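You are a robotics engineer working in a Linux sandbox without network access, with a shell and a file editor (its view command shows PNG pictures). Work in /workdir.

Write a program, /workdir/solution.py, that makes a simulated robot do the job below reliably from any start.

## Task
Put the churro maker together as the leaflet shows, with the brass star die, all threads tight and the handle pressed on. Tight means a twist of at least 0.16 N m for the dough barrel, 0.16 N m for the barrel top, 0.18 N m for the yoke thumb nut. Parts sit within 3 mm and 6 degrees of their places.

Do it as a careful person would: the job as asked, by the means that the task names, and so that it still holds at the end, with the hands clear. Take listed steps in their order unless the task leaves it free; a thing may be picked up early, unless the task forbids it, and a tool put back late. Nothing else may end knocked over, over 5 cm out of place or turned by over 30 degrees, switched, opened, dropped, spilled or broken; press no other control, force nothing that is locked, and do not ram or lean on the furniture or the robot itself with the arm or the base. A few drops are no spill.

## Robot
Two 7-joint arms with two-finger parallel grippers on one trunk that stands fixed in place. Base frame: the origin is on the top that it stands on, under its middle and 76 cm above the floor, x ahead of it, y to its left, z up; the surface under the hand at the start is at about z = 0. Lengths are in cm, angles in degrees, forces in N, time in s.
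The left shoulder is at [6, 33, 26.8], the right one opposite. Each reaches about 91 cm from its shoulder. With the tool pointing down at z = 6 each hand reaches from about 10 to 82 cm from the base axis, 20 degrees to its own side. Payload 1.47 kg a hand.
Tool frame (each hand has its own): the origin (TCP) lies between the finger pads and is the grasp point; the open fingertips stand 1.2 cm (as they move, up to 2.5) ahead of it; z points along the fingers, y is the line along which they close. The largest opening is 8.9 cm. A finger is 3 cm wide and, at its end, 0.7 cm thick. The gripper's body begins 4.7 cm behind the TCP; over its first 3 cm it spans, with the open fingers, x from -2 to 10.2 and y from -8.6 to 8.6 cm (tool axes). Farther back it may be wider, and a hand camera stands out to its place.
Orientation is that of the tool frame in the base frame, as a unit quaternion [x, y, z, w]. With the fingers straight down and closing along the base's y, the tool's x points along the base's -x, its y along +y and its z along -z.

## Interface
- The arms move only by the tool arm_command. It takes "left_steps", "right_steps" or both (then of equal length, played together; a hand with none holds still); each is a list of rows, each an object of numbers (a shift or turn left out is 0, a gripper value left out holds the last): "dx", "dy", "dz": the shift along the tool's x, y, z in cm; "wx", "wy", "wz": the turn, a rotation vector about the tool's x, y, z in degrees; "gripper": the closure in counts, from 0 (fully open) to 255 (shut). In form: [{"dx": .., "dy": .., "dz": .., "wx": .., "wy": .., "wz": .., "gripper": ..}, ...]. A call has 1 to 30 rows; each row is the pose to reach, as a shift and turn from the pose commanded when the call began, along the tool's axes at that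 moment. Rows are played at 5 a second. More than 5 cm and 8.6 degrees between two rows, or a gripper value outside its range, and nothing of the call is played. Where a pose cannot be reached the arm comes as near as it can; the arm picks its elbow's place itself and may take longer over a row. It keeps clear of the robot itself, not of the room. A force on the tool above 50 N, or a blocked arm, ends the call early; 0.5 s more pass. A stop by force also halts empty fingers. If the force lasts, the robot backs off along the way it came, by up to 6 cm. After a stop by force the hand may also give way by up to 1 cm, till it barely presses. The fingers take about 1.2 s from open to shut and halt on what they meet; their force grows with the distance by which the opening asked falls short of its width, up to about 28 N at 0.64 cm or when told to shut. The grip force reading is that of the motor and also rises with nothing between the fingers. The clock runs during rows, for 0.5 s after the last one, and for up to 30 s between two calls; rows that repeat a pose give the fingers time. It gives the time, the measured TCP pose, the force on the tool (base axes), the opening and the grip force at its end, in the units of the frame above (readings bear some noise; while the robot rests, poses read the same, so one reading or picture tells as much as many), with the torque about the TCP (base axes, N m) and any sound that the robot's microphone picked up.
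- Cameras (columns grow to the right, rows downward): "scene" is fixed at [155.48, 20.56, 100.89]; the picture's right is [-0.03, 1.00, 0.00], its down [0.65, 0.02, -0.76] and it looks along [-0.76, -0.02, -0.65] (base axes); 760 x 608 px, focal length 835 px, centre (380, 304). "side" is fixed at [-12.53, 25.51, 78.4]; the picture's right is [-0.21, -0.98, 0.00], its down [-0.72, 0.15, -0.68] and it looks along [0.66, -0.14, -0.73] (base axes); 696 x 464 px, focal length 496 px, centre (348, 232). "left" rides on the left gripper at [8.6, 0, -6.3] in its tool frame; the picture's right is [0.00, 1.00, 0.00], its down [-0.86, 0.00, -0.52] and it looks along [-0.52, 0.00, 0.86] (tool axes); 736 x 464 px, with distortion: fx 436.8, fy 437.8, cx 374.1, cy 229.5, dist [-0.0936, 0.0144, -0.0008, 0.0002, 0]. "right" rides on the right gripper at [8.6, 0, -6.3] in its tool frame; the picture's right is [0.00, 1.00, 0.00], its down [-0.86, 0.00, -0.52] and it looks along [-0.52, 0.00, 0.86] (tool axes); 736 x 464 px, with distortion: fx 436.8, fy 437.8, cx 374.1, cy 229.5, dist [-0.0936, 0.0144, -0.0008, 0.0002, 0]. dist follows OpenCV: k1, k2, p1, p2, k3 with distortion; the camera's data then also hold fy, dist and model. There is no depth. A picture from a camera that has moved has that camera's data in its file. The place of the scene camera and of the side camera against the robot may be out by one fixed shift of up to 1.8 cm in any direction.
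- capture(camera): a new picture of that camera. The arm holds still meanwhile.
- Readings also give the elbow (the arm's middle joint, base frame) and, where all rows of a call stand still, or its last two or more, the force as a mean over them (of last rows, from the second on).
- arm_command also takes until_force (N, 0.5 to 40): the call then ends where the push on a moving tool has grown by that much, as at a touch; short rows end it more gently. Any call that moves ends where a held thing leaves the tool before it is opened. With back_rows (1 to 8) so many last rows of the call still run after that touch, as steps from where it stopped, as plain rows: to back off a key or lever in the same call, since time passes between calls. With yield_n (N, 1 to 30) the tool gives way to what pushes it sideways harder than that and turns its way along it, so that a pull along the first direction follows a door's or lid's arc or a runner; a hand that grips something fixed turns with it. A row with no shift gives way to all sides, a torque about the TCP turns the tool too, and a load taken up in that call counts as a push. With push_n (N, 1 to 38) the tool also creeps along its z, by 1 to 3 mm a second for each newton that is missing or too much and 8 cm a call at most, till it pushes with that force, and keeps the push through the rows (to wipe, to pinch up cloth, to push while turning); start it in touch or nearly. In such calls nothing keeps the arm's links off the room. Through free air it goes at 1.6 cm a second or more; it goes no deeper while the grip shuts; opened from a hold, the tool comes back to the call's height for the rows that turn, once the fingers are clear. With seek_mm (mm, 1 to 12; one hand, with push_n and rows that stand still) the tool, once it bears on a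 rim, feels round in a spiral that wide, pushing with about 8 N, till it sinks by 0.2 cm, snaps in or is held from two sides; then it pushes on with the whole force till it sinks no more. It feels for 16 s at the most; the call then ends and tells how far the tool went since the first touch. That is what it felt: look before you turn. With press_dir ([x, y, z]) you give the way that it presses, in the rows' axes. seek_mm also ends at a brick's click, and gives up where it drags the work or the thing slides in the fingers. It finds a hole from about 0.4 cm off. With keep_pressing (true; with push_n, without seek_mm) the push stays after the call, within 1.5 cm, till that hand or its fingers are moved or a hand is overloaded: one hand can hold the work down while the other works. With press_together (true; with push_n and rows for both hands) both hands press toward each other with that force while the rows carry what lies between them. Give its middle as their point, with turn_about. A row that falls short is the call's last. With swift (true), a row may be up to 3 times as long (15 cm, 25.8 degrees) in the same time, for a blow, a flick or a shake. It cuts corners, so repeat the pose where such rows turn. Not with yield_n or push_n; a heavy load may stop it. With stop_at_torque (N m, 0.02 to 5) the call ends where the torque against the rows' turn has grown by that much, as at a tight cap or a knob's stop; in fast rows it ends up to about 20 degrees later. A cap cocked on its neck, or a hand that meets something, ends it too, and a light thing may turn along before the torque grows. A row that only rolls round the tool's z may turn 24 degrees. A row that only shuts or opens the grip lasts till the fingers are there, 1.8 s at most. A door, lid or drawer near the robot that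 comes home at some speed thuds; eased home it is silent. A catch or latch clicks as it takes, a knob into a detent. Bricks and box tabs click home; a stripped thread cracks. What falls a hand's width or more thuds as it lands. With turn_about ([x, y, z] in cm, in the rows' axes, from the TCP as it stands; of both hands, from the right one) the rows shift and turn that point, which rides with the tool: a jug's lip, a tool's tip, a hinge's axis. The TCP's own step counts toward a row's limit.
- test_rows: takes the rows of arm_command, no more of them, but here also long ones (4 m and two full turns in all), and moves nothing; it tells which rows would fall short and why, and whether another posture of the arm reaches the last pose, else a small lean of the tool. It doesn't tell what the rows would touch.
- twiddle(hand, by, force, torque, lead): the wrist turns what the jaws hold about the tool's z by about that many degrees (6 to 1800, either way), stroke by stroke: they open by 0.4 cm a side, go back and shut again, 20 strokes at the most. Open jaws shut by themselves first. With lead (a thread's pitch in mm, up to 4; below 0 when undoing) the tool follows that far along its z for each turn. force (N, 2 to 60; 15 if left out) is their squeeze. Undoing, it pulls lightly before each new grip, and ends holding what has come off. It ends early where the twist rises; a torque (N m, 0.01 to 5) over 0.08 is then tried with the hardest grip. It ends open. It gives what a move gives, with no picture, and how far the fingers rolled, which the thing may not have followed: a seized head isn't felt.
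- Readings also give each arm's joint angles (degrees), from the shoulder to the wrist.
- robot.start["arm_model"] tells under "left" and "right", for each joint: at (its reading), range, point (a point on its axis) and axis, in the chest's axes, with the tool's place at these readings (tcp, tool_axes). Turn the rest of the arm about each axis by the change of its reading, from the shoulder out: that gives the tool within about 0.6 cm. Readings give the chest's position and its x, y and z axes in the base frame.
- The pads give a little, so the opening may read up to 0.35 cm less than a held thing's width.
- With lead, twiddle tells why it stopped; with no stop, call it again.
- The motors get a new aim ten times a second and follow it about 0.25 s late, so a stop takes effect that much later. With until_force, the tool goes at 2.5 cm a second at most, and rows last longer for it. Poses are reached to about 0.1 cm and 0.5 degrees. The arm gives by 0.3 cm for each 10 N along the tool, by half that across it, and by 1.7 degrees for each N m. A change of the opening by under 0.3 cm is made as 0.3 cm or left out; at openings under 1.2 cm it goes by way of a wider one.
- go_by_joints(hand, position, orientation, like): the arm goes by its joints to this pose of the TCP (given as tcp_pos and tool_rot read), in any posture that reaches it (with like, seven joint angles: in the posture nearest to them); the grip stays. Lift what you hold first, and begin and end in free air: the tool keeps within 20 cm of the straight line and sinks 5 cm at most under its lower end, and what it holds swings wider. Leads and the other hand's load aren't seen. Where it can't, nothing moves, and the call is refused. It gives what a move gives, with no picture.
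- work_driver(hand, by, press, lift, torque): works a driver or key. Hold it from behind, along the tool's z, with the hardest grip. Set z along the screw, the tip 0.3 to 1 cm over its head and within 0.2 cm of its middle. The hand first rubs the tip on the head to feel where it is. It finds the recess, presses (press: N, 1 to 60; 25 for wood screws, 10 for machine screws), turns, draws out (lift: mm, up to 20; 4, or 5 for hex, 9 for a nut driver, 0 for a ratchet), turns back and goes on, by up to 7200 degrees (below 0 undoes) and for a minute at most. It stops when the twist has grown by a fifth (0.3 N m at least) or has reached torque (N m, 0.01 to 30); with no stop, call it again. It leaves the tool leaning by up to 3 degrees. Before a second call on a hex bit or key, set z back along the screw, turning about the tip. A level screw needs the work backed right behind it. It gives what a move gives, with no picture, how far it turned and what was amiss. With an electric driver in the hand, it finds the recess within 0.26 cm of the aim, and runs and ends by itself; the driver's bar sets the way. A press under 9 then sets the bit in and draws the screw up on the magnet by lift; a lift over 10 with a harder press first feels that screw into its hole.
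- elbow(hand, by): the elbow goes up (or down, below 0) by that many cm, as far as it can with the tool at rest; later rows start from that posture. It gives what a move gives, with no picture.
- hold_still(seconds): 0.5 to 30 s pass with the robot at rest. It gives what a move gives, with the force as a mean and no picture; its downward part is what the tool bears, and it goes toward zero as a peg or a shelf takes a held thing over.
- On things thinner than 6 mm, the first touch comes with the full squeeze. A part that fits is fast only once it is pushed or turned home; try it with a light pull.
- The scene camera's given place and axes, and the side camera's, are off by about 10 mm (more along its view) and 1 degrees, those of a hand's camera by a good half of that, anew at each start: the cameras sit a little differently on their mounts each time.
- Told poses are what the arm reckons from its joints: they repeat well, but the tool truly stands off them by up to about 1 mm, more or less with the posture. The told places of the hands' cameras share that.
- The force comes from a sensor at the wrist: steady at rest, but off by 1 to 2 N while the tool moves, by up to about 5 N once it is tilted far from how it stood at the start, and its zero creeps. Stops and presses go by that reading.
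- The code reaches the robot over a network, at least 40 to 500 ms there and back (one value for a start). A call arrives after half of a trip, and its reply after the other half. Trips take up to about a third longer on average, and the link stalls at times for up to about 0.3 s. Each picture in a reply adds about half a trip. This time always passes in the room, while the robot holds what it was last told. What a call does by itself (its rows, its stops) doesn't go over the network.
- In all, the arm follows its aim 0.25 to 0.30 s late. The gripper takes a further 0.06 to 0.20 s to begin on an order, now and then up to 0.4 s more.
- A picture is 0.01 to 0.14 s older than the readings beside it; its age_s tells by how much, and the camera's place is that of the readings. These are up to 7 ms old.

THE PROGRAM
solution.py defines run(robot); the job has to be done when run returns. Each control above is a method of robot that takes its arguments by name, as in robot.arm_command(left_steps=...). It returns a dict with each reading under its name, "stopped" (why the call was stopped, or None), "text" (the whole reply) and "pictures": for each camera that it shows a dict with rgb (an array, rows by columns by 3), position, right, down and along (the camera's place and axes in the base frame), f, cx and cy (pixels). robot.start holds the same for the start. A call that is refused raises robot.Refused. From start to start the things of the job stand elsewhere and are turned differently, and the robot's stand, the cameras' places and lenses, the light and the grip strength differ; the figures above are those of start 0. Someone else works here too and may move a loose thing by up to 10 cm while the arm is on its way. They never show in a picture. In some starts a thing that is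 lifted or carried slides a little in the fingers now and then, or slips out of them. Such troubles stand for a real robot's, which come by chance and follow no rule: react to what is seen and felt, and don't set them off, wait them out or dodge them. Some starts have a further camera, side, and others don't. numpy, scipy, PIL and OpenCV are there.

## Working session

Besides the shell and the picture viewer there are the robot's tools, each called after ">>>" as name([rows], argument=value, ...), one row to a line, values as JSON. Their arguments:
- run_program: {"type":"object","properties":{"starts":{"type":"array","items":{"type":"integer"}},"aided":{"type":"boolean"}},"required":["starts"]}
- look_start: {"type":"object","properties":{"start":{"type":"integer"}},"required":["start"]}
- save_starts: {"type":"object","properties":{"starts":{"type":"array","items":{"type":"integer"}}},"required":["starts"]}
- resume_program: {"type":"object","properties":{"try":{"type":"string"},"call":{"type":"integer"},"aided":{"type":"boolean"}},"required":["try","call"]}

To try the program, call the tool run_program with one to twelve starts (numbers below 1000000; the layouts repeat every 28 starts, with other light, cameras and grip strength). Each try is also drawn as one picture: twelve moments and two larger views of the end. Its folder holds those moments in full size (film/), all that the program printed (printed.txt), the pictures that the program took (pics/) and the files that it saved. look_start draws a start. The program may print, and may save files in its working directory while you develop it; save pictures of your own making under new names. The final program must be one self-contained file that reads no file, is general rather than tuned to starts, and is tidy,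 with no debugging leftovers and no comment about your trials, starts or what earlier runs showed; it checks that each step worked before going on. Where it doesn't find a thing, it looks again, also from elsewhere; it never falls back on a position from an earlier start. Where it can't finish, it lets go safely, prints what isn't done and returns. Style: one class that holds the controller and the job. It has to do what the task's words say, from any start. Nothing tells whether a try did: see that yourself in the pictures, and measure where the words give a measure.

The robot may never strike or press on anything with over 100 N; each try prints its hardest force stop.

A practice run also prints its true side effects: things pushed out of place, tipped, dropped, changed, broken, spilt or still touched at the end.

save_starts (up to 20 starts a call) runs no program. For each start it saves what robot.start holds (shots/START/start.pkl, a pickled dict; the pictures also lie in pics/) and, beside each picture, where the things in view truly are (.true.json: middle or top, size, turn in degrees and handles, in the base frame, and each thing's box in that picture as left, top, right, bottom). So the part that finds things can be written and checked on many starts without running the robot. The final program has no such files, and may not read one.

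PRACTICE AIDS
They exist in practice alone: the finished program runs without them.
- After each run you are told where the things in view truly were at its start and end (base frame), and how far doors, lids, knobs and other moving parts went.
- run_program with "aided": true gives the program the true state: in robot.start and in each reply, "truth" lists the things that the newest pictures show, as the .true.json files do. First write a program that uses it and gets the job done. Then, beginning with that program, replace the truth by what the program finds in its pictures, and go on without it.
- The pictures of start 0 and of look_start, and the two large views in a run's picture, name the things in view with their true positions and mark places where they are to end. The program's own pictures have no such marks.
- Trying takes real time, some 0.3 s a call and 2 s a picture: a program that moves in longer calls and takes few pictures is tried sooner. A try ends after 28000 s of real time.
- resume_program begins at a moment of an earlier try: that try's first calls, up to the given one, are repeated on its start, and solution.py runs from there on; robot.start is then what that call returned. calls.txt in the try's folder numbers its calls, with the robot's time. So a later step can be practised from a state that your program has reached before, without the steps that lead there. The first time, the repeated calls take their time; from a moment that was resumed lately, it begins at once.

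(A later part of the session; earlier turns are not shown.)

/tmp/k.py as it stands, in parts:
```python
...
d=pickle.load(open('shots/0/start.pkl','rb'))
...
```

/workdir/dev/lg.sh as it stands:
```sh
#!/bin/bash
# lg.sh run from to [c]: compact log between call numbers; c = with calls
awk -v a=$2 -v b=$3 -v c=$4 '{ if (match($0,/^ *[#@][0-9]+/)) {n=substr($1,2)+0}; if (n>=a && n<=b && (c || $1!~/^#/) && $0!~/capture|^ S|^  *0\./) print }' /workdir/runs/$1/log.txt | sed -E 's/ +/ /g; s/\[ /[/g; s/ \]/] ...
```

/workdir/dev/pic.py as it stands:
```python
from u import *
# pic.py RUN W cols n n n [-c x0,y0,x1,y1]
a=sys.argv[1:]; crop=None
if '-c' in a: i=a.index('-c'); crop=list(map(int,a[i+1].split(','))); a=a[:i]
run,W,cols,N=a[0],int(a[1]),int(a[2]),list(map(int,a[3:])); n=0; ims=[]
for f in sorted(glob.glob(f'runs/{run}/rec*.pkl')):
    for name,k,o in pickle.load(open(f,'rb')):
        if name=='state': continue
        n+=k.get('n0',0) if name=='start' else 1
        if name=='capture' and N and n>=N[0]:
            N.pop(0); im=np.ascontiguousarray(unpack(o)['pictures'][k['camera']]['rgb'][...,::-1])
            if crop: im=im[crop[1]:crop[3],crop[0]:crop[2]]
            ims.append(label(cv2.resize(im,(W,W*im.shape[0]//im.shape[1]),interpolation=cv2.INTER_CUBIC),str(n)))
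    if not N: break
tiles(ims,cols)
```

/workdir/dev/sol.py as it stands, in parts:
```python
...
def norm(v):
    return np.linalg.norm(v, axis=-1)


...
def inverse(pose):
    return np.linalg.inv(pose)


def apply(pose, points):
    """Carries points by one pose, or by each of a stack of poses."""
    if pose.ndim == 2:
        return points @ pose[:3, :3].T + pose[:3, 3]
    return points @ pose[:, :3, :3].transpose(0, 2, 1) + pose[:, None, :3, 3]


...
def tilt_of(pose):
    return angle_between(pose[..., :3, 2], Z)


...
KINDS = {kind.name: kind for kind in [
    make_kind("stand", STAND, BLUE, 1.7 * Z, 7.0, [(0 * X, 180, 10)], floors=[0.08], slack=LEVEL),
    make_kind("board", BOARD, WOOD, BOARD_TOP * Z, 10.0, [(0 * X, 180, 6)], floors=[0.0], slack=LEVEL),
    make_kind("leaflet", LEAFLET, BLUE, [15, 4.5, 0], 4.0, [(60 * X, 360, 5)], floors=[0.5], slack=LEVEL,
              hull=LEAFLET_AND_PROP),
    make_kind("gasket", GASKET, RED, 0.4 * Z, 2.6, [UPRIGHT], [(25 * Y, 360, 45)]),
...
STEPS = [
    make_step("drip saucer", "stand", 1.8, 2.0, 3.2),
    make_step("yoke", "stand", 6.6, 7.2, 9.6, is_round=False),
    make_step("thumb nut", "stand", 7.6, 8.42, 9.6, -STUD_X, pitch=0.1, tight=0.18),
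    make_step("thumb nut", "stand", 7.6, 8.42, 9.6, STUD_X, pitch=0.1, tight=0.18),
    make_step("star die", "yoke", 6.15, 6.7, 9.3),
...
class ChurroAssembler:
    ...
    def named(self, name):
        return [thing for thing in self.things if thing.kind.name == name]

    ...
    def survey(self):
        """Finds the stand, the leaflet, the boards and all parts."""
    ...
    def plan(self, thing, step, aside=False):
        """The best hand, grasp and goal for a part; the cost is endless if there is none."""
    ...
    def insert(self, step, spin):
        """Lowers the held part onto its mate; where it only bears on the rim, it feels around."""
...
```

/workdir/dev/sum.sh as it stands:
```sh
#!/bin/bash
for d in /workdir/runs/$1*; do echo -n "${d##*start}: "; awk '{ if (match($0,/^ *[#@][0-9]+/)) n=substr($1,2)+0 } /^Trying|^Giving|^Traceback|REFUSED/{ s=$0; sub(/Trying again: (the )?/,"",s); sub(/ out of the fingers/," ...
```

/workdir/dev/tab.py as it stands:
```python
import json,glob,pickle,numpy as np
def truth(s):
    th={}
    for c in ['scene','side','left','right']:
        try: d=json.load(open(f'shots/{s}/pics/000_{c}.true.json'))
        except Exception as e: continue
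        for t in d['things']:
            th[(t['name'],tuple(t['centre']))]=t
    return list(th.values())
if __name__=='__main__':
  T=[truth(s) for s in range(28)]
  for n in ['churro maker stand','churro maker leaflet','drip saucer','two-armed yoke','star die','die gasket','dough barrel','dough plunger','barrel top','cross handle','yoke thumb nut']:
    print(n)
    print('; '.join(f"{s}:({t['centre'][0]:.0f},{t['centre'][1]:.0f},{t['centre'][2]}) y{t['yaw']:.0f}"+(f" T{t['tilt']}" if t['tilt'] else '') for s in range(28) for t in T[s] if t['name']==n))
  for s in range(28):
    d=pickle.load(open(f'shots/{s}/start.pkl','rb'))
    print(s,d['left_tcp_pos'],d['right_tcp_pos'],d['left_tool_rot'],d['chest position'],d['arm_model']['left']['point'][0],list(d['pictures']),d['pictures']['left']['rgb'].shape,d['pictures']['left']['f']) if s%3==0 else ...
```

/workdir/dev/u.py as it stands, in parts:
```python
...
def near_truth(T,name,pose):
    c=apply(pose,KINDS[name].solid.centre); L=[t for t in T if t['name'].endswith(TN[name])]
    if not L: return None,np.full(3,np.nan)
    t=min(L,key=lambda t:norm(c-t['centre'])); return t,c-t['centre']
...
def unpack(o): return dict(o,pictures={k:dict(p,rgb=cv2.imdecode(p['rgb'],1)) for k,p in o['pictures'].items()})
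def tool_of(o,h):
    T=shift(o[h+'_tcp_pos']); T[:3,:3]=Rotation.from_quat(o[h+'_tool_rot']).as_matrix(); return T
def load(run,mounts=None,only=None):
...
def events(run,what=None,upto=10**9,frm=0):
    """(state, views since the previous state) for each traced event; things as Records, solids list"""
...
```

>>> run_program(starts=[114,115,117,118,120,122,123,126,127,130,132,135], aided=true)

```text
start 114: the program ran to its end; ended at 1230 s after 599 calls; force stops 0; side effects: none; picture: runs/020_start114/film.png
truly, at the start (base frame, cm): churro maker stand middle [46.8, 19.8, 4.4], turned 32.0 degrees; drip saucer middle [34.4, 3.9, 1.7], turned 39.0 degrees; two-armed yoke middle [18.7, 3.3, 1.8], turned -140.0 degrees; star die middle [30.1, -10.4, 2.5], turned -160.0 degrees; die gasket middle [26.7, -2.4, 1.9], turned 39.0 degrees; dough plunger middle [71.5, 41.5, 8.2], turned 106.0 degrees; yoke thumb nut middle [66.1, 26.7, 2.0], turned 114.0 degrees; yoke thumb nut middle [84.1, 27.1, 2.0], turned 91.0 degrees; dough barrel middle [60.2, 39.4, 6.4], turned 39.0 degrees; barrel top middle [73.0, 31.9, 2.0], turned -174.0 degrees; cross handle middle [83.2, 38.9, 1.1], turned 127.0 degrees; churro maker leaflet middle [33.9, 51.8, 13.3], turned 42.0 degrees; plain die middle [40.7, -3.8, 2.6], turned 39.0 degrees; churro die board middle [29.9, 1.5, 1.2], turned 39.0 degrees; churro barrel board middle [70.0, 34.6, 0.7], turned 39.0 degrees
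truly, at the end (base frame, cm): churro maker stand middle [46.9, 19.9, 4.4], turned 32.0 degrees; drip saucer middle [46.8, 19.8, 2.6], turned 40.0 degrees; two-armed yoke middle [46.9, 19.9, 7.5], turned -149.0 degrees; star die middle [47.0, 19.9, 7.7], turned 157.0 degrees; die gasket middle [47.0, 19.9, 9.2], turned 98.0 degrees; dough plunger middle [46.9, 19.9, 16.8], turned -132.0 degrees; yoke thumb nut middle [41.6, 16.6, 8.7], turned 140.0 degrees; yoke thumb nut middle [52.1, 23.1, 8.7], turned 67.0 degrees; dough barrel middle [46.9, 19.9, 13.2], turned 125.0 degrees; barrel top middle [46.9, 19.9, 18.9], turned -43.0 degrees; cross handle middle [46.9, 19.9, 24.0], turned 32.0 degrees; churro maker leaflet middle [33.9, 51.8, 13.3], turned 42.0 degrees
Trying again: the barrel top slipped out of the fingers.
END sim 1230 real 1852 cpu 108 calls 599

start 115: the program ran to its end; ended at 1353 s after 659 calls; force stops 0; side effects: none; picture: runs/020_start115/film.png
truly, at the start (base frame, cm): churro maker stand middle [51.5, 16.0, 4.4], turned 36.0 degrees; drip saucer middle [34.0, 1.1, 1.7], turned 36.0 degrees; two-armed yoke middle [16.0, 7.0, 1.8], turned -138.0 degrees; star die middle [22.2, -15.1, 1.6], turned 131.0 degrees; die gasket middle [25.9, -4.7, 1.9], turned 36.0 degrees; dough plunger middle [74.6, 45.7, 7.3], turned 44.0 degrees; yoke thumb nut middle [52.8, 37.5, 1.1], turned -143.0 degrees; yoke thumb nut middle [71.6, 22.7, 2.0], turned -49.0 degrees; dough barrel middle [62.1, 34.9, 6.4], turned 36.0 degrees; barrel top middle [79.3, 29.4, 2.0], turned 162.0 degrees; cross handle middle [86.4, 22.8, 2.0], turned 33.0 degrees; churro maker leaflet middle [37.3, 45.8, 13.3], turned 33.0 degrees; plain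 die middle [39.9, -7.0, 2.6], turned 36.0 degrees; churro die board middle [29.4, -1.0, 1.2], turned 36.0 degrees
truly, at the end (base frame, cm): churro maker stand middle [51.5, 16.0, 4.4], turned 36.0 degrees; drip saucer middle [51.5, 16.0, 2.6], turned 11.0 degrees; two-armed yoke middle [51.5, 16.0, 7.5], turned -144.0 degrees; star die middle [51.6, 16.0, 7.7], turned 104.0 degrees; die gasket middle [51.6, 16.0, 9.2], turned -160.0 degrees; dough plunger middle [51.5, 16.0, 16.8], turned 7.0 degrees; yoke thumb nut middle [46.5, 12.4, 8.7], turned 171.0 degrees; yoke thumb nut middle [56.5, 19.7, 8.7], turned -159.0 degrees; dough barrel middle [51.5, 16.0, 13.2], turned 35.0 degrees; barrel top middle [51.5, 16.0, 18.9], turned 148.0 degrees; cross handle middle [51.5, 16.0, 24.0], turned -144.0 degrees; churro maker leaflet middle [37.3, 45.8, 13.3], turned 33.0 degrees
Trying again: the gasket slipped out of the fingers.
END sim 1353 real 2018 cpu 112 calls 659

start 117: the program ran to its end; ended at 1253 s after 673 calls; force stops 0; side effects: none; picture: runs/020_start117/film.png
truly, at the start (base frame, cm): churro maker stand middle [50.7, 32.7, 4.4], turned 51.0 degrees; drip saucer middle [39.2, 15.2, 1.7], turned 48.0 degrees; two-armed yoke middle [22.3, 19.6, 1.8], turned -85.0 degrees; star die middle [43.1, -5.3, 1.8], turned -119.0 degrees; die gasket middle [32.4, 7.8, 1.9], turned 48.0 degrees; dough plunger middle [61.0, 58.4, 8.2], turned -173.0 degrees; yoke thumb nut middle [63.9, 69.8, 1.1], turned 108.0 degrees; yoke thumb nut middle [70.9, 60.8, 2.0], turned 147.0 degrees; dough barrel middle [69.0, 48.4, 3.6], turned -103.0 degrees; barrel top middle [85.7, 57.8, 1.1], turned 117.0 degrees; cross handle middle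 [80.0, 38.7, 2.0], turned -146.0 degrees; churro maker leaflet middle [33.2, 60.6, 13.3], turned 42.0 degrees; plain die middle [46.5, 8.4, 2.6], turned 48.0 degrees; churro die board middle [35.0, 12.2, 1.2], turned 48.0 degrees; churro barrel board middle [70.2, 50.5, 0.7], turned 48.0 degrees
truly, at the end (base frame, cm): churro maker stand middle [51.3, 33.3, 4.4], turned 52.0 degrees; drip saucer middle [51.4, 33.2, 2.6], turned -20.0 degrees; two-armed yoke middle [51.4, 33.2, 7.5], turned 52.0 degrees; star die middle [51.4, 33.3, 7.7], turned -154.0 degrees; die gasket middle [51.3, 33.4, 9.3], turned 98.0 degrees; dough plunger middle [61.0, 58.4, 8.2], turned -173.0 degrees; yoke thumb nut middle [55.2, 38.1, 8.7], turned -58.0 degrees; yoke thumb nut middle [47.5, 28.4, 8.7], turned -8.0 degrees; dough barrel middle [54.3, 14.6, 5.5], turned -17.0 degrees; barrel top middle [85.7, 57.8, 1.1], turned 117.0 degrees; cross handle middle [80.0, 38.7, 2.0], turned -146.0 degrees; churro maker leaflet middle [33.2, 60.6, 13.3], turned 42.0 degrees; churro die board middle [35.0, 12.2, 1.2], turned 48.0 degrees
Giving up: the gasket didn't get into its place. Not fitted: barrel, plunger, barrel top, handle.
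END sim 1253 real 1865 cpu 139 calls 673

start 118: the program ran to its end; ended at 1559 s after 702 calls; force stops 0; side effects: none; picture: runs/020_start118/film.png
truly, at the start (base frame, cm): churro maker stand middle [45.3, 36.0, 4.4], turned 48.0 degrees; drip saucer middle [33.7, 21.7, 1.7], turned 60.0 degrees; two-armed yoke middle [18.3, 21.0, 1.8], turned 107.0 degrees; star die middle [44.3, 6.2, 1.6], turned -14.0 degrees; die gasket middle [28.7, 13.0, 1.9], turned 60.0 degrees; dough plunger middle [54.9, 78.9, 7.3], turned -2.0 degrees; yoke thumb nut middle [57.4, 53.2, 2.0], turned 150.0 degrees; yoke thumb nut middle [66.1, 60.4, 2.0], turned -136.0 degrees; dough barrel middle [57.6, 61.9, 3.6], turned -175.0 degrees; barrel top middle [65.6, 52.9, 2.0], turned 167.0 degrees; cross handle middle [65.2, 72.8, 1.7], turned 31.0 degrees; plain die middle [42.4, 16.6, 2.6], turned 60.0 degrees; churro maker leaflet middle [19.2, 65.4, 13.3], turned 67.0 degrees; churro barrel board middle [56.7, 62.7, 0.7], turned 60.0 degrees; churro die board middle [30.3, 17.9, 1.2], turned 60.0 degrees
truly, at the end (base frame, cm): churro maker stand middle [45.3, 36.0, 4.4], turned 48.0 degrees; drip saucer middle [45.4, 35.9, 2.6], turned -128.0 degrees; two-armed yoke middle [45.4, 36.0, 7.5], turned -133.0 degrees; star die middle [45.4, 36.0, 7.7], turned -66.0 degrees; die gasket middle [45.4, 36.0, 9.2], turned 107.0 degrees; dough plunger middle [45.4, 36.0, 16.8], turned -168.0 degrees; yoke thumb nut middle [41.2, 31.4, 8.7], turned 64.0 degrees; yoke thumb nut middle [49.5, 40.6, 8.7], turned -180.0 degrees; dough barrel middle [45.4, 36.0, 13.2], turned -120.0 degrees; barrel top middle [45.4, 36.0, 18.8], turned 29.0 degrees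; cross handle middle [45.4, 36.0, 24.0], turned 47.0 degrees; plain die middle [42.4, 16.6, 2.6], turned 60.0 degrees; churro die board middle [30.3, 17.9, 1.2], turned 60.0 degrees
Trying again: the handle slipped out of the fingers.
END sim 1559 real 2152 cpu 146 calls 702

start 120: the program ran to its end; ended at 1096 s after 575 calls; force stops 0; side effects: none; picture: runs/020_start120/film.png
truly, at the start (base frame, cm): churro maker stand middle [46.0, 38.1, 4.4], turned 45.0 degrees; drip saucer middle [31.9, 22.5, 1.7], turned 59.0 degrees; two-armed yoke middle [20.3, 5.1, 0.9], turned -28.0 degrees; star die middle [37.2, 11.4, 2.5], turned 105.0 degrees; die gasket middle [26.9, 13.9, 1.9], turned 59.0 degrees; dough plunger middle [63.9, 69.0, 8.2], turned 126.0 degrees; yoke thumb nut middle [49.6, 55.5, 2.0], turned 140.0 degrees; yoke thumb nut middle [70.6, 65.8, 2.0], turned -169.0 degrees; dough barrel middle [44.1, 64.7, 6.4], turned 59.0 degrees; barrel top middle [57.2, 60.2, 2.0], turned 34.0 degrees; cross handle middle [59.1, 76.9, 1.6], turned -147.0 degrees; churro maker leaflet middle [16.3, 65.3, 13.3], turned 58.0 degrees; plain die middle [40.6, 17.4, 2.6], turned 59.0 degrees; churro die board middle [28.5, 18.7, 1.2], turned 59.0 degrees
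truly, at the end (base frame, cm): churro maker stand middle [46.0, 38.1, 4.4], turned 45.0 degrees; drip saucer middle [46.0, 38.1, 2.6], turned 61.0 degrees; two-armed yoke middle [46.1, 38.1, 7.5], turned 45.0 degrees; star die middle [46.1, 38.1, 7.7], turned -93.0 degrees; die gasket middle [46.1, 38.0, 9.2], turned 113.0 degrees; dough plunger middle [46.0, 38.1, 16.8], turned -159.0 degrees; yoke thumb nut middle [41.7, 33.6, 8.7], turned 165.0 degrees; yoke thumb nut middle [50.4, 42.5, 8.7], turned -59.0 degrees; dough barrel middle [46.1, 38.1, 13.2], turned 53.0 degrees; barrel top middle [46.1, 38.1, 18.8], turned 161.0 degrees; cross handle middle [46.0, 38.1, 24.0], turned -134.0 degrees; plain die middle [40.6, 17.4, 2.6], turned 59.0 degrees; churro die board middle [28.5, 18.7, 1.2], turned 59.0 degrees
END sim 1096 real 1579 cpu 87 calls 575

start 122: the program ran to its end; ended at 1060 s after 616 calls; force stops 0; side effects: none; picture: runs/020_start122/film.png
truly, at the start (base frame, cm): churro maker stand middle [46.3, 18.9, 4.4], turned 57.0 degrees; drip saucer middle [35.1, 4.4, 1.7], turned 44.0 degrees; two-armed yoke middle [18.8, 7.9, 1.8], turned -49.0 degrees; star die middle [41.4, -13.2, 1.6], turned -89.0 degrees; die gasket middle [27.9, -2.6, 1.9], turned 44.0 degrees; dough plunger middle [65.9, 43.7, 8.2], turned -92.0 degrees; yoke thumb nut middle [65.6, 33.2, 2.0], turned -40.0 degrees; yoke thumb nut middle [84.3, 30.8, 2.0], turned 123.0 degrees; dough barrel middle [58.1, 41.8, 6.4], turned 44.0 degrees; barrel top middle [72.7, 52.6, 1.1], turned -126.0 degrees; cross handle middle [77.8, 36.5, 2.0], turned 119.0 degrees; churro maker leaflet middle [33.0, 50.9, 13.3], turned 39.0 degrees; plain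 die middle [42.0, -2.8, 2.6], turned 44.0 degrees; churro die board middle [30.8, 1.6, 1.2], turned 44.0 degrees
truly, at the end (base frame, cm): churro maker stand middle [46.3, 18.9, 4.4], turned 57.0 degrees; drip saucer middle [46.3, 18.9, 2.6], turned -125.0 degrees; two-armed yoke middle [46.3, 18.9, 7.5], turned 57.0 degrees; star die middle [46.3, 18.9, 7.7], turned -143.0 degrees; die gasket middle [46.3, 18.9, 9.2], turned 82.0 degrees; dough plunger middle [46.3, 18.9, 16.8], turned 115.0 degrees; yoke thumb nut middle [42.9, 13.7, 8.7], turned -127.0 degrees; yoke thumb nut middle [49.7, 24.1, 8.7], turned 93.0 degrees; dough barrel middle [46.3, 18.9, 13.2], turned -26.0 degrees; barrel top middle [46.3, 18.9, 18.8], turned 178.0 degrees; cross handle middle [46.3, 18.9, 24.0], turned 56.0 degrees; churro maker leaflet middle [33.0, 50.9, 13.3], turned 39.0 degrees
END sim 1060 real 1585 cpu 103 calls 616

start 123: the program ran to its end; ended at 1222 s after 596 calls; force stops 0; side effects: none; picture: runs/020_start123/film.png
truly, at the start (base frame, cm): churro maker stand middle [51.0, 26.1, 4.4], turned 45.0 degrees; drip saucer middle [35.5, 9.5, 1.7], turned 48.0 degrees; two-armed yoke middle [16.3, 9.9, 1.8], turned 52.0 degrees; star die middle [34.1, -6.1, 2.5], turned 88.0 degrees; die gasket middle [28.8, 2.1, 1.9], turned 48.0 degrees; dough plunger middle [72.3, 45.6, 8.2], turned 33.0 degrees; yoke thumb nut middle [69.5, 32.9, 2.0], turned 48.0 degrees; yoke thumb nut middle [79.8, 41.5, 2.0], turned 101.0 degrees; dough barrel middle [55.4, 48.7, 6.4], turned 48.0 degrees; barrel top middle [62.9, 42.0, 2.0], turned 48.0 degrees; cross handle middle [71.2, 53.1, 2.0], turned 140.0 degrees; churro maker leaflet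 middle [29.4, 55.1, 13.3], turned 41.0 degrees; plain die middle [43.0, 2.9, 2.6], turned 48.0 degrees; churro die board middle [31.4, 6.5, 1.2], turned 48.0 degrees; churro barrel board middle [65.9, 45.4, 0.7], turned 48.0 degrees
truly, at the end (base frame, cm): churro maker stand middle [51.1, 26.1, 4.4], turned 45.0 degrees; drip saucer middle [51.1, 26.2, 2.6], turned 123.0 degrees; two-armed yoke middle [51.1, 26.1, 7.5], turned 45.0 degrees; star die middle [51.1, 26.1, 7.7], turned 101.0 degrees; die gasket middle [51.2, 26.0, 9.2], turned 89.0 degrees; dough plunger middle [51.1, 26.1, 16.8], turned 17.0 degrees; yoke thumb nut middle [46.7, 21.7, 8.7], turned 131.0 degrees; yoke thumb nut middle [55.5, 30.5, 8.7], turned 81.0 degrees; dough barrel middle [51.1, 26.1, 13.2], turned 163.0 degrees; barrel top middle [51.1, 26.1, 18.9], turned 162.0 degrees; cross handle middle [51.1, 26.1, 24.0], turned -135.0 degrees; churro maker leaflet middle [29.4, 55.1, 13.3], turned 41.0 degrees
Trying again: the thumb nut isn't where it was.
END sim 1222 real 1826 cpu 99 calls 596

start 126: the program ran to its end; ended at 1376 s after 646 calls; force stops 0; side effects: none; picture: runs/020_start126/film.png
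truly, at the start (base frame, cm): churro maker stand middle [46.9, 23.8, 4.4], turned 58.0 degrees; drip saucer middle [35.1, 7.1, 1.7], turned 48.0 degrees; two-armed yoke middle [17.7, 8.2, 1.8], turned 28.0 degrees; star die middle [24.7, -6.5, 1.6], turned -173.0 degrees; die gasket middle [28.4, -0.4, 1.9], turned 48.0 degrees; dough plunger middle [68.4, 42.0, 8.2], turned 106.0 degrees; yoke thumb nut middle [67.2, 34.3, 2.0], turned -69.0 degrees; yoke thumb nut middle [80.3, 35.6, 2.0], turned 19.0 degrees; dough barrel middle [56.6, 45.0, 3.6], turned 25.0 degrees; barrel top middle [78.6, 52.9, 1.1], turned 9.0 degrees; cross handle middle [66.7, 59.0, 1.7], turned -2.0 degrees; churro maker leaflet middle [29.6, 53.0, 13.3], turned 47.0 degrees; plain die middle [42.5, 0.4, 2.6], turned 48.0 degrees; churro die board middle [31.0, 4.0, 1.2], turned 48.0 degrees
truly, at the end (base frame, cm): churro maker stand middle [46.9, 23.8, 4.4], turned 58.0 degrees; drip saucer middle [46.9, 23.8, 2.6], turned 74.0 degrees; two-armed yoke middle [46.9, 23.8, 7.5], turned -123.0 degrees; star die middle [47.0, 23.7, 7.7], turned -132.0 degrees; die gasket middle [47.0, 23.7, 9.2], turned 86.0 degrees; dough plunger middle [46.9, 23.8, 16.8], turned 77.0 degrees; yoke thumb nut middle [43.6, 18.5, 8.7], turned -94.0 degrees; yoke thumb nut middle [50.2, 29.0, 8.7], turned 14.0 degrees; dough barrel middle [46.9, 23.8, 13.2], turned -134.0 degrees; barrel top middle [46.9, 23.8, 18.9], turned -14.0 degrees; cross handle middle [46.9, 23.8, 24.0], turned -122.0 degrees; churro maker leaflet middle [29.6, 53.0, 13.3], turned 47.0 degrees
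END sim 1376 real 2011 cpu 136 calls 646

start 127: the program ran to its end; ended at 1361 s after 745 calls; force stops 0; side effects: none; picture: runs/020_start127/film.png
truly, at the start (base frame, cm): churro maker stand middle [46.5, 28.1, 4.4], turned 60.0 degrees; drip saucer middle [34.7, 9.9, 1.7], turned 49.0 degrees; two-armed yoke middle [19.2, 18.3, 1.8], turned 78.0 degrees; star die middle [26.1, -7.1, 1.6], turned 58.0 degrees; die gasket middle [28.2, 2.3, 1.9], turned 49.0 degrees; dough plunger middle [64.9, 63.8, 7.3], turned 20.0 degrees; yoke thumb nut middle [64.9, 33.2, 2.0], turned 169.0 degrees; yoke thumb nut middle [79.3, 41.1, 2.0], turned -111.0 degrees; dough barrel middle [55.8, 51.7, 3.8], turned 48.0 degrees; barrel top middle [62.5, 46.1, 2.0], turned 170.0 degrees; cross handle middle [71.1, 47.8, 2.0], turned 139.0 degrees; churro maker leaflet middle [27.0, 57.5, 13.3], turned 49.0 degrees; plain die middle [42.3, 3.4, 2.6], turned 49.0 degrees; churro die board middle [30.7, 6.7, 1.2], turned 49.0 degrees
truly, at the end (base frame, cm): churro maker stand middle [46.5, 28.1, 4.4], turned 60.0 degrees; drip saucer middle [46.5, 28.0, 2.6], turned 4.0 degrees; two-armed yoke middle [46.4, 28.1, 7.5], turned 59.0 degrees; star die middle [46.4, 28.1, 7.7], turned 157.0 degrees; die gasket middle [46.5, 28.1, 9.2], turned 87.0 degrees; dough plunger middle [46.4, 28.1, 16.8], turned -25.0 degrees; yoke thumb nut middle [43.3, 22.8, 8.7], turned 54.0 degrees; yoke thumb nut middle [49.6, 33.5, 8.7], turned -132.0 degrees; dough barrel middle [46.4, 28.1, 13.2], turned -138.0 degrees; barrel top middle [46.4, 28.1, 18.8], turned 28.0 degrees; cross handle middle [46.4, 28.1, 24.0], turned 60.0 degrees; churro maker leaflet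 middle [27.0, 57.5, 13.3], turned 49.0 degrees
Trying again: the fingers didn't get the thumb nut.
END sim 1361 real 1912 cpu 114 calls 745

start 130: the program ran to its end; ended at 1517 s after 589 calls; force stops 0; side effects: none; picture: runs/020_start130/film.png
truly, at the start (base frame, cm): churro maker stand middle [49.6, 20.1, 4.4], turned 44.0 degrees; drip saucer middle [32.6, 7.4, 1.7], turned 46.0 degrees; two-armed yoke middle [16.9, 14.7, 1.8], turned 118.0 degrees; star die middle [37.1, -10.2, 2.5], turned 66.0 degrees; die gasket middle [25.7, 0.2, 1.9], turned 46.0 degrees; dough plunger middle [70.7, 56.1, 7.3], turned -114.0 degrees; yoke thumb nut middle [61.7, 31.3, 2.0], turned 32.0 degrees; yoke thumb nut middle [75.8, 36.1, 2.0], turned -30.0 degrees; dough barrel middle [80.2, 44.1, 3.1], turned 54.0 degrees; barrel top middle [54.3, 48.5, 2.0], turned -82.0 degrees; cross handle middle [67.0, 48.6, 2.0], turned 126.0 degrees; churro maker leaflet middle [30.0, 52.0, 13.3], turned 46.0 degrees; plain die middle [39.9, 0.5, 2.6], turned 46.0 degrees; churro barrel board middle [64.5, 42.0, 0.7], turned 46.0 degrees; churro die board middle [28.5, 4.5, 1.2], turned 46.0 degrees
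truly, at the end (base frame, cm): churro maker stand middle [49.6, 20.1, 4.4], turned 43.0 degrees; drip saucer middle [49.6, 20.2, 2.6], turned 149.0 degrees; two-armed yoke middle [49.7, 20.1, 7.5], turned -137.0 degrees; star die middle [49.7, 20.1, 7.7], turned 94.0 degrees; die gasket middle [49.7, 20.1, 9.2], turned 83.0 degrees; dough plunger middle [49.6, 20.1, 16.8], turned 93.0 degrees; yoke thumb nut middle [45.1, 15.9, 8.7], turned 98.0 degrees; yoke thumb nut middle [54.1, 24.4, 8.7], turned -159.0 degrees; dough barrel middle [49.7, 20.1, 13.2], turned 19.0 degrees; barrel top middle [49.7, 20.1, 18.8], turned 61.0 degrees; cross handle middle [49.6, 20.1, 24.0], turned 43.0 degrees; churro maker leaflet middle [30.0, 52.0, 13.3], turned 46.0 degrees
END sim 1517 real 2100 cpu 113 calls 589

start 132: the program ran to its end; ended at 1783 s after 804 calls; force stops 0; side effects: none; picture: runs/020_start132/film.png
truly, at the start (base frame, cm): churro maker stand middle [49.0, 26.0, 4.4], turned 54.0 degrees; drip saucer middle [35.9, 8.2, 1.7], turned 48.0 degrees; two-armed yoke middle [17.7, 12.1, 1.8], turned -152.0 degrees; star die middle [27.2, -8.6, 1.6], turned -172.0 degrees; die gasket middle [29.2, 0.8, 1.9], turned 48.0 degrees; dough plunger middle [71.5, 35.7, 8.2], turned -123.0 degrees; yoke thumb nut middle [73.5, 30.3, 2.0], turned 146.0 degrees; yoke thumb nut middle [68.1, 59.9, 1.1], turned 176.0 degrees; dough barrel middle [56.3, 47.0, 6.4], turned 48.0 degrees; barrel top middle [66.7, 41.1, 2.0], turned -38.0 degrees; cross handle middle [79.1, 49.3, 1.6], turned -15.0 degrees; plain die middle [43.3, 1.4, 2.6], turned 48.0 degrees; churro maker leaflet middle [28.2, 54.4, 13.3], turned 42.0 degrees; churro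 die board middle [31.8, 5.1, 1.2], turned 48.0 degrees; churro barrel board middle [66.8, 43.6, 0.7], turned 48.0 degrees
truly, at the end (base frame, cm): churro maker stand middle [49.0, 26.1, 4.4], turned 54.0 degrees; drip saucer middle [49.0, 26.1, 2.6], turned -136.0 degrees; two-armed yoke middle [49.0, 26.0, 7.5], turned -127.0 degrees; star die middle [49.0, 26.1, 7.7], turned -163.0 degrees; die gasket middle [49.0, 26.1, 9.2], turned 83.0 degrees; dough plunger middle [49.0, 26.1, 16.8], turned -17.0 degrees; yoke thumb nut middle [45.3, 21.1, 8.7], turned -7.0 degrees; yoke thumb nut middle [52.6, 31.1, 8.7], turned -172.0 degrees; dough barrel middle [49.0, 26.0, 13.2], turned -28.0 degrees; barrel top middle [49.0, 26.0, 18.8], turned 5.0 degrees; cross handle middle [49.0, 26.1, 24.0], turned -126.0 degrees; churro maker leaflet middle [28.2, 54.4, 13.3], turned 42.0 degrees
Trying again: the barrel top slipped out of the fingers.
END sim 1783 real 2483 cpu 154 calls 804

start 135: the program did not end by itself; ended at 76 s after 46 calls; force stops 0; side effects: none; picture: runs/020_start135/film.png
truly, at the start (base frame, cm): churro maker stand middle [49.7, 31.6, 4.4], turned 70.0 degrees; drip saucer middle [35.4, 18.9, 1.7], turned 53.0 degrees; two-armed yoke middle [20.1, 18.4, 1.8], turned -142.0 degrees; star die middle [40.2, 4.4, 2.5], turned -9.0 degrees; die gasket middle [29.4, 10.9, 1.9], turned 53.0 degrees; dough plunger middle [61.5, 76.1, 7.3], turned -121.0 degrees; yoke thumb nut middle [69.1, 44.5, 2.0], turned 77.0 degrees; yoke thumb nut middle [73.8, 47.8, 2.0], turned 95.0 degrees; dough barrel middle [52.5, 64.6, 3.8], turned 13.0 degrees; barrel top middle [65.4, 51.8, 2.0], turned 106.0 degrees; cross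 handle middle [79.3, 64.7, 1.1], turned 101.0 degrees; churro maker leaflet middle [24.9, 64.7, 13.3], turned 46.0 degrees; plain die middle [43.4, 12.9, 2.6], turned 53.0 degrees; churro die board middle [31.6, 15.5, 1.2], turned 53.0 degrees; churro barrel board middle [62.8, 57.1, 0.7], turned 53.0 degrees
truly, at the end (base frame, cm): churro maker stand middle [49.7, 31.6, 4.4], turned 70.0 degrees; drip saucer middle [35.4, 18.9, 1.7], turned 53.0 degrees; two-armed yoke middle [20.1, 18.4, 1.8], turned -142.0 degrees; star die middle [40.2, 4.4, 2.5], turned -9.0 degrees; die gasket middle [29.4, 10.9, 1.9], turned 53.0 degrees; dough plunger middle [61.5, 76.1, 7.3], turned -121.0 degrees; yoke thumb nut middle [69.1, 44.5, 2.0], turned 77.0 degrees; yoke thumb nut middle [73.8, 47.8, 2.0], turned 95.0 degrees; dough barrel middle [52.5, 64.6, 3.8], turned 13.0 degrees; barrel top middle [65.4, 51.8, 2.0], turned 106.0 degrees; cross handle middle [79.3, 64.7, 1.1], turned 101.0 degrees; plain die middle [43.4, 12.9, 2.6], turned 53.0 degrees; churro die board middle [31.6, 15.5, 1.2], turned 53.0 degrees; churro barrel board middle [62.8, 57.1, 0.7], turned 53.0 degrees; churro maker leaflet middle [24.9, 64.7, 13.3], turned 46.0 degrees
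```

```bash
cd /workdir; head -30 /tmp/mem.txt; sort -k2 -n /tmp/mem.txt | tail -2; dev/sum.sh 020; tail -3 runs/020_start135/log.txt | cut -c1-200
```

```text
01:58:20 374 25596 python3.13 13876 process_api
01:58:30 350 25596 python3.13 14316 process_api
01:58:40 364 25596 python3.13 13888 process_api
01:58:50 371 25596 python3.13 13888 process_api
01:59:00 326 25596 python3.13 13888 process_api
01:59:10 584 109412 python3.13 109316 python3.13
01:59:20 912 177964 python3.13 177964 python3.13
01:59:30 1198 208828 python3.13 208648 python3.13
01:59:40 1590 238196 python3.13 235152 python3.13
01:59:50 1776 239768 python3.13 239332 python3.13
02:00:00 2142 239880 python3.13 239796 python3.13
02:00:10 2491 313316 python3.13 249340 python3.13
02:00:20 2844 375136 python3.13 339328 python3.13
02:00:30 3109 391328 python3.13 389892 python3.13
02:00:40 3442 405896 python3.13 392264 python3.13
02:00:51 3693 387648 python3.13 374144 python3.13
02:01:01 3794 390292 python3.13 386216 python3.13
02:01:11 3896 390040 python3.13 379284 python3.13
02:01:21 3939 382612 python3.13 371772 python3.13
02:03:37 3770 354800 python3.13 345984 python3.13
02:03:47 3828 356684 python3.13 354280 python3.13
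02:03:57 3845 368784 python3.13 356688 python3.13
02:04:07 3848 364636 python3.13 359132 python3.13
02:04:17 3758 366916 python3.13 359132 python3.13
02:04:27 3727 366916 python3.13 359136 python3.13
02:04:37 3603 367696 python3.13 359164 python3.13
02:04:47 3604 367700 python3.13 359240 python3.13
02:04:57 3609 367716 python3.13 359352 python3.13
02:05:07 3609 367948 python3.13 359780 python3.13
02:05:17 3613 367952 python3.13 359788 python3.13
02:01:11 3896 390040 python3.13 379284 python3.13
02:01:21 3939 382612 python3.13 371772 python3.13
114: 464 barrel top slipped. 554 down (588 snap) 591 press 
115: 332 gasket slipped. 577 down (649 snap) 651 press 
117: 124 thumb nut isn't where it was. 305 down 411 down 544 NOINS 544 barrel didn't go onto the yoke. 552 down 567 gasket can't be gripped where it seems to lie. + + + + + + + + + + + + + 671 Giving up: the gasket didn't get into its place.  
118: 89 yoke slipped. 111 down 313 star die slipped. 418 barrel slipped. 440 down (523 thud) 523 plunger slipped. 570 barrel top slipped. 656 handle slipped. (691 snap) 694 press 
120: (565 snap) 567 press 
122: 308 down (606 snap) 608 press 
123: 121 thumb nut isn't where it was. (586 snap) 588 press 
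126: 411 down 432 down (636 snap) 638 press 
127: 208 NOINS 208 yoke didn't go onto the stand. 333 fingers didn't get the thumb nut. 529 down (734 snap) 737 press 
130: 375 down (578 snap) 581 press 
132: 59 drip saucer slipped. 330 thumb nut slipped. 585 plunger slipped. 606 down 626 down (673 thud) 673 barrel top slipped. (794 snap) 796 press 
135: 
  #44 capture left
  #45 go_ l t75 p[49.61,31.51,13.94] q[-2,0,4,132,0,47,-115] F[-0.1,0.0,0.0] Tz0.0 w8.87/0.0 
  #46 capture left
```

```bash
cd /workdir; cat > dev/replay.py <<'E'
# replay.py RUN : replays the recorded replies through the survey (memory/time/accuracy check)
from u import *
import resource
rss=lambda:resource.getrusage(0).ru_maxrss//1024
class Replay:
    class Refused(Exception): pass
    def __init__(s,run):
        s.R=[r for r in pickle.load(open(f'runs/{run}/rec00.pkl','rb')) if r[0]!='state'][:62]; s.start=unpack(s.R.pop(0)[2]); s.T={}
    def __getattr__(s,name):
        def call(**k):
            n,_,o=s.R.pop(0); assert n==name,(n,name)
            if isinstance(o,str): raise s.Refused(o)
            for t in o.get('truth') or []: s.T[(t['name'],tuple(t['centre']))]=t
            return unpack(o)
        return call
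if __name__=='__main__':
  for run in sys.argv[1:]:
    r=Replay(run); a=rss(); c=ChurroAssembler(r); t0=time.process_time(); c.survey(); T=list(r.T.values())
    print(run,'rss',a,rss(),'cpu',round(time.process_time()-t0),[round(10*norm(near_truth(T,t.kind.name,t.pose)[1])) for t in c.things])
  for st in STEPS: c.plan(c.named(st.name)[0],st)
  print(rss())
E
python3 dev/replay.py 020_start114; dev/lg.sh 020_start117 380 580
```

```text
020_start114 rss 115 377 cpu 14 [1, 22, 3, 8, 1, 2, 1, 0, 1, 1, 1, 1, 1, 1, 1]
377
@384 centre_on: [.6 .45]
@391 inspect: =.82 gasket rel[-.02 -.02 9.11] err[-.04 -.02 .01] ttilt2 [.75 .04 .66 .83 .82]
@391 plan: left cost4.17 lean45/48 g[-1.06 -. 7.56] [58.17 17.61 .]
@398 inspect: =.69 barrel tilt93.9 err[.02 -.14 .07] ttilt94 [.55 .69 .7 .64 .71]
@398 plan: left cost4.20 lean45/49 g[-1.06 -. 7.56] [58.17 17.61 .]
@407 held: [4.36 -.02 6.54] ax[-38.37 .1] barrel tilt3.1 err[-.05 -.11 -.09] [.46]
@411 put_down: [.46]
@411 plan: left cost.07 lean0/0 g[-. -. 8.01] seat
@418 inspect: =.73 barrel err[-.03 -.07 -.07] [.55 .73 .73 .8]
@418 plan: left cost.06 lean0/0 g[-. -. 8.01] seat
@428 held: [-.14 .05 8.03] ax[.24 -.03] barrel tilt.3 rel[-.02 -.07 10.28] err[. -.11 1.78] ttilt1 [.48]
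@430 line_up: seat[50.7 32.63] off[.09 -.04] [.48 .54]
@432 held: [-.09 .06 8.69] ax[.5 -.32] barrel tilt2.6 rel[.64 -.57 10.] err[-.19 -.28 1.6] ttilt5 [.36]
@486 held: [-.02 .06 8.69] ax[.29 -.33] barrel tilt.6 rel[.25 -.08 10.38] err[-.03 -.08 1.68] ttilt2 [.47]
@489 line_up: seat[50.87 32.62] off[.05 -.03] [.47 .45]
@492 held: [-.9 .02 9.01] ax[6.91 .] barrel tilt7.3 rel[-.65 -1.26 10.86] err[-.01 -.07 1.12] ttilt4 [.38]
@544 insert: False z10.25 [.48 .54 .36 .47 .45 .38]
Trying again: the barrel didn't go onto the yoke.
@548 held: [-2.06 -.11 9.09] ax[16.08 .98] barrel tilt9.6 err[.31 -.12 -.06] ttilt2 [.44]
@552 put_down: [.44]
@553 plan: left cost.37 lean0/0 g[-. . 8.01] seat
@560 inspect: =.73 barrel err[-.07 -.04 -.06] [.57 .73 .73 .8]
@567 inspect: =.82 gasket rel[.68 .1 9.03] err[.03 -.06 -.07] [.52 . .64 .81 .82 .64]
@567 plan: NONE
Trying again: the gasket can't be gripped where it seems to lie.
@575 inspect: =.83 gasket rel[.68 .1 9.04] err[.02 -.06 -.06] [.02 .66 .83 .83 .67]
@575 plan: NONE
Trying again: the gasket can't be gripped where it seems to lie.
```

```bash
cd /workdir; dev/lg.sh 020_start117 419 442 c; dev/lg.sh 020_start117 484 497 c; python3 dev/pic.py 020_start117 480 3 428 430 432 486 489 492
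```

```text
 #419 go_ l p[58.19,17.35,15.39] F[-.2,.3,.6] Tz.02 w8.88/.1 
 #421 arm l p[58.12,17.33,14.46] F[-.2,.2,.8] Tz.02 w5.89/.0 
 #422 arm l p[58.16,17.21,7.93] F[-.5,.1,.7] Tz.02 w5.89/.1 
 #423 arm l p[58.16,17.21,7.97] F[-.6,.2,.8] Tz.02 w4.67/26.6 
 #424 arm l p[58.13,17.29,10.4] F[-.4,.4,-1.1] Tz.02 w4.67/26.8 
 #425 go_ l p[58.14,17.31,20.45] F[-.3,-.1,-.9] Tz.02 w4.67/26.5 
 #426 go_ l p[50.56,32.67,20.45] F[-.3,-.1,-1.0] Tz.02 w4.67/26.1 
 #427 go_ l p[50.62,32.68,18.31] F[-.5,.3,-1.0] Tz.02 w4.67/26.5 
@428 held: [-.14 .05 8.03] ax[.24 -.03] barrel tilt.3 rel[-.02 -.07 10.28] err[. -.11 1.78] ttilt1 [.48]
 #429 go_ l p[56.14,32.4,19.21] F[-9.5,-3.3,1.3] Tz.13 w4.89/28.0 
@430 line_up: seat[50.7 32.63] off[.09 -.04] [.48 .54]
 #431 go_ l p[51.04,32.83,18.69] F[8.1,1.6,.1] Tz.0 w4.72/26.9 
@432 held: [-.09 .06 8.69] ax[.5 -.32] barrel tilt2.6 rel[.64 -.57 10.] err[-.19 -.28 1.6] ttilt5 [.36]
 #433 arm l p[50.63,32.65,18.83] F[6.3,2.0,-.6] Tz.01 w4.75/28.1 
 #434 arm l p[50.81,32.74,18.84] F[3.1,1.2,-.8] Tz.01 w4.64/25.1  row 3 : th
 #435 arm l p[50.79,32.74,19.18] F[5.0,2.8,-.9] Tz.02 w4.64/24.7 
 #436 arm l p[50.83,32.66,19.25] F[6.5,4.1,-.6] Tz.06 w4.64/25.3 
 #437 arm l p[50.84,32.7,18.84] F[.3,.4,.6] Tz.01 w4.59/24.9  row 6 : th
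 #438 arm l p[50.83,32.66,19.18] F[4.1,1.6,-1.2] Tz.01 w4.59/24.9 
 #439 arm l p[50.82,32.67,19.2] F[5.6,1.3,-1.0] Tz.01 w4.59/24.8 
 #440 arm l p[50.8,32.71,18.87] F[-.1,.4,1.0] Tz.01 w4.59/24.9  row 6 : th
 #441 arm l p[50.79,32.7,19.16] F[3.5,.6,-1.4] Tz.01 w4.59/24.6 
 #442 arm l p[50.77,32.69,19.33] F[6.6,1.8,-.5] Tz.02 w4.59/24.4 
 #484 arm l p[50.72,32.8,19.09] F[3.2,-.4,-1.5] Tz-.02 w4.59/24.6 
 #485 go_ l p[50.74,32.78,19.07] F[3.1,.3,-1.4] Tz-.01 w4.59/24.6 
@486 held: [-.02 .06 8.69] ax[.29 -.33] barrel tilt.6 rel[.25 -.08 10.38] err[-.03 -.08 1.68] ttilt2 [.47]
 #487 go_ l p[50.74,32.72,22.07] F[-.2,.0,-1.0] Tz.01 w4.59/25.1 
 #488 go_ l p[50.67,26.74,20.12] F[.4,1.8,2.4] Tz-.03 w4.59/24.5 
@489 line_up: seat[50.87 32.62] off[.05 -.03] [.47 .45]
 #490 go_ l p[50.64,26.74,22.0] F[.0,.3,-1.0] Tz.01 w4.59/24.6 
 #491 go_ l p[51.12,32.28,19.87] F[-1.7,-6.4,13.2] Tz.11 w4.59/25.7 
@492 held: [-.9 .02 9.01] ax[6.91 .] barrel tilt7.3 rel[-.65 -1.26 10.86] err[-.01 -.07 1.12] ttilt4 [.38]
 #493 arm l p[51.03,32.49,19.3] F[-1.5,-6.3,15.6] Tz.11 w4.59/24.8 
 #494 arm l p[51.04,32.53,18.9] F[-.1,-.1,-1.1] Tz.02 w4.59/24.7  row 6 : th
 #495 arm l p[50.94,32.36,19.16] F[-.3,.0,-.5] Tz.02 w4.59/25.1 
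 #496 arm l p[50.96,32.36,19.25] F[-.4,.0,-1.1] Tz.01 w4.59/24.8 
 #497 arm l p[50.99,32.38,18.9] F[-.5,-.1,.8] Tz.01 w4.59/25.0  row 5 : th
```

View /workdir/v/a.png

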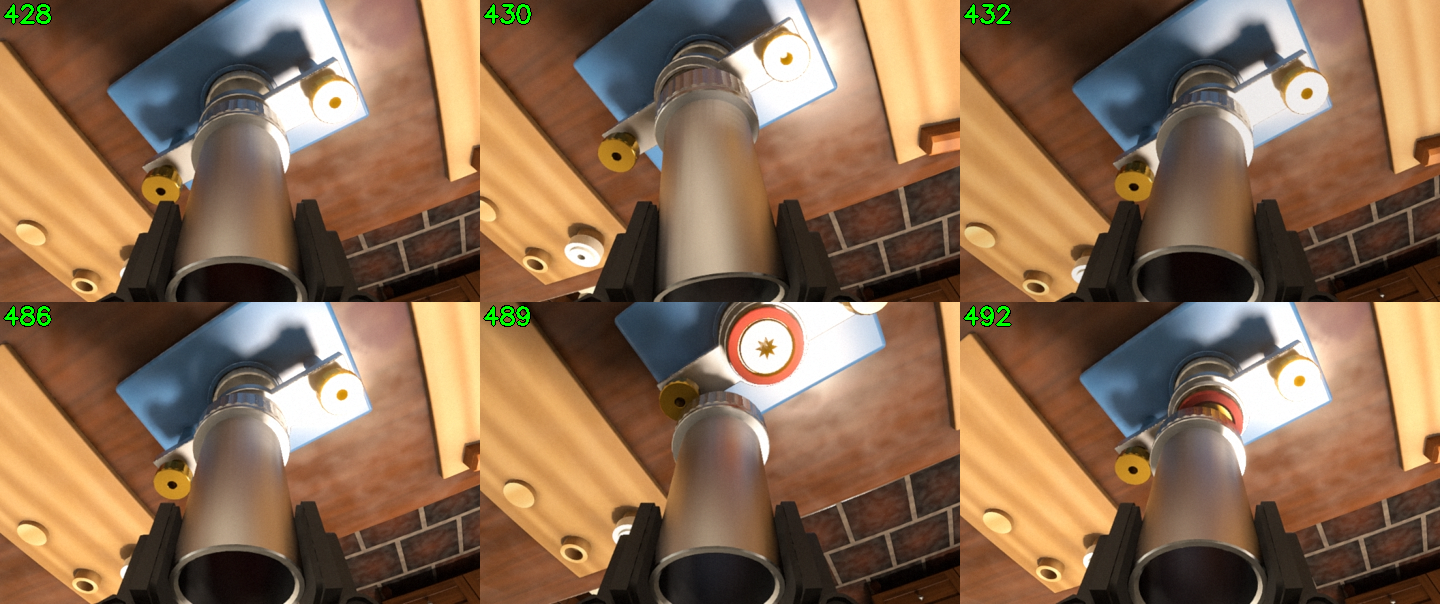

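```bash
cd /workdir; cat > dev/heldset.py <<'E'
# collects all in-hand views with truth -> /tmp/held.pkl
from u import *
import re
R=pickle.load(open('/tmp/held.pkl','rb')) if os.path.exists('/tmp/held.pkl') else []
have={r['run'] for r in R}
for run in sorted(sum([glob.glob(f'runs/{p}*') for p in sys.argv[1:]],[])):
    run=run[5:]
    if run in have or not glob.glob(f'runs/{run}/rec*'): continue
    prior=None
    for e in events(run,('reach_for','refit_held')):
        if e.what=='reach_for': base=e; prior=None; continue
        name=e.held[0]; n,h,o,st=e.raw[-1]; T=tool_of(st,h)
        if prior is None:
            T0=tool_of(base.st,h); t=min([t for t in base.things if t.kind.name==name],key=lambda t:norm((t.pose-T0)[:3,3])); first=prior=inverse(T0)@t.pose
        tr,_=near_truth(o.get('truth') or [],name,T@e.held[1])
        R.append(dict(run=run,n=n,name=name,pic=o['pictures'][h],mount=e.mounts[h],w=st[h+'_opening'],T=T,prior=prior,first=first,fit=e.held[1],true=tr and apply(inverse(T),np.array(tr['centre'],float)),ttilt=tr and tr['tilt'])); prior=e.held[1]
pickle.dump(R,open('/tmp/held.pkl','wb')); print(len(R))
E
python3 dev/heldset.py 016 019 020; cat > /tmp/a.py <<'E'
import sys; sys.path.insert(0,'/workdir/dev')
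from u import *
R=pickle.load(open('/tmp/held.pkl','rb')); last=None
for r in R:
    if r['true'] is None: continue
    c=KINDS[r['name']].solid.centre; d=r['T'][:3,:3]@(r['true']-apply(r['first'],c)); e=r['true']-apply(r['fit'],c)
    if (norm(d)>.45 or norm(e)>.4) and (last!=(r['run'],r['name']) or norm(d-ld)>.25): print(r['run'][-3:],r['n'],r['name'],'slid',d.round(1),'fiterr',e.round(1),f"lean{180-tilt_of(r['T']):.0f} tt{r['ttilt']}"); last=r['run'],r['name']; ld=d
E
python3 /tmp/a.py | sed -E 's/ +/ /g; s/\[ /[/g; s/ \]/]/g; s/([^0-9])0\./\1./g'
```

```text
663
t57 97 yoke slid [. . -.7] fiterr [. . .] lean15 tt2
t59 325 gasket slid [.2 . -.3] fiterr [.1 -.1 -.5] lean15 tt8
t60 591 barrel slid [-.6 -.7 .2] fiterr [-.3 -. -.6] lean61 tt14
t63 306 star die slid [.7 1.1 .] fiterr [.7 .1 1.] lean60 tt91
t63 502 barrel slid [-.1 .3 -.5] fiterr [-.1 -. .1] lean45 tt4
t65 442 plunger slid [-. -. -.] fiterr [.1 -. -.9] lean15 tt91
t65 475 plunger slid [.4 .4 -.1] fiterr [.1 -. .2] lean60 tt7
t72 518 plunger slid [.8 1.2 -.7] fiterr [.1 . 1.5] lean60 tt8
t80 565 barrel top slid [.1 . -.5] fiterr [.1 -. .] lean0 tt0
100 179 yoke slid [. -. -.1] fiterr [-.4 -. -.8] lean15 tt0
105 71 drip saucer slid [. .1 -1.] fiterr [-.2 -. .3] lean1 tt0
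105 173 yoke slid [-. .1 .] fiterr [-.1 -.1 -1.8] lean0 tt0
105 465 thumb nut slid [-. . -.5] fiterr [.2 -. -.] lean44 tt4
109 556 plunger slid [-.1 .1 -.5] fiterr [-. . .1] lean15 tt89
109 713 handle slid [-.2 -.7 -.1] fiterr [-.8 -. .] lean0 tt0
109 830 handle slid [-.8 -. -.1] fiterr [-.3 . -.1] lean1 tt1
110 406 barrel slid [.2 -. -.6] fiterr [-. . .1] lean1 tt90
111 373 barrel slid [-1.2 -.8 .] fiterr [-1.1 .1 1.] lean45 tt4
111 462 plunger slid [-.1 -. -.2] fiterr [.5 -. -.8] lean30 tt91
115 405 barrel slid [-. . -1.3] fiterr [-.1 -.1 .3] lean0 tt0
117 428 barrel slid [. .1 -1.8] fiterr [.1 . 1.8] lean0 tt1
117 432 barrel slid [.2 .3 -2.3] fiterr [.2 .2 1.6] lean2 tt5
117 486 barrel slid [-. .2 -2.4] fiterr [.1 . 1.7] lean0 tt2
117 492 barrel slid [. -.1 -2.2] fiterr [.1 . 1.1] lean1 tt4
117 548 barrel slid [-.6 .2 -1.3] fiterr [-.3 -.1 -.1] lean7 tt2
126 520 plunger slid [-.1 .1 -.5] fiterr [-. .1 -.1] lean2 tt0
```

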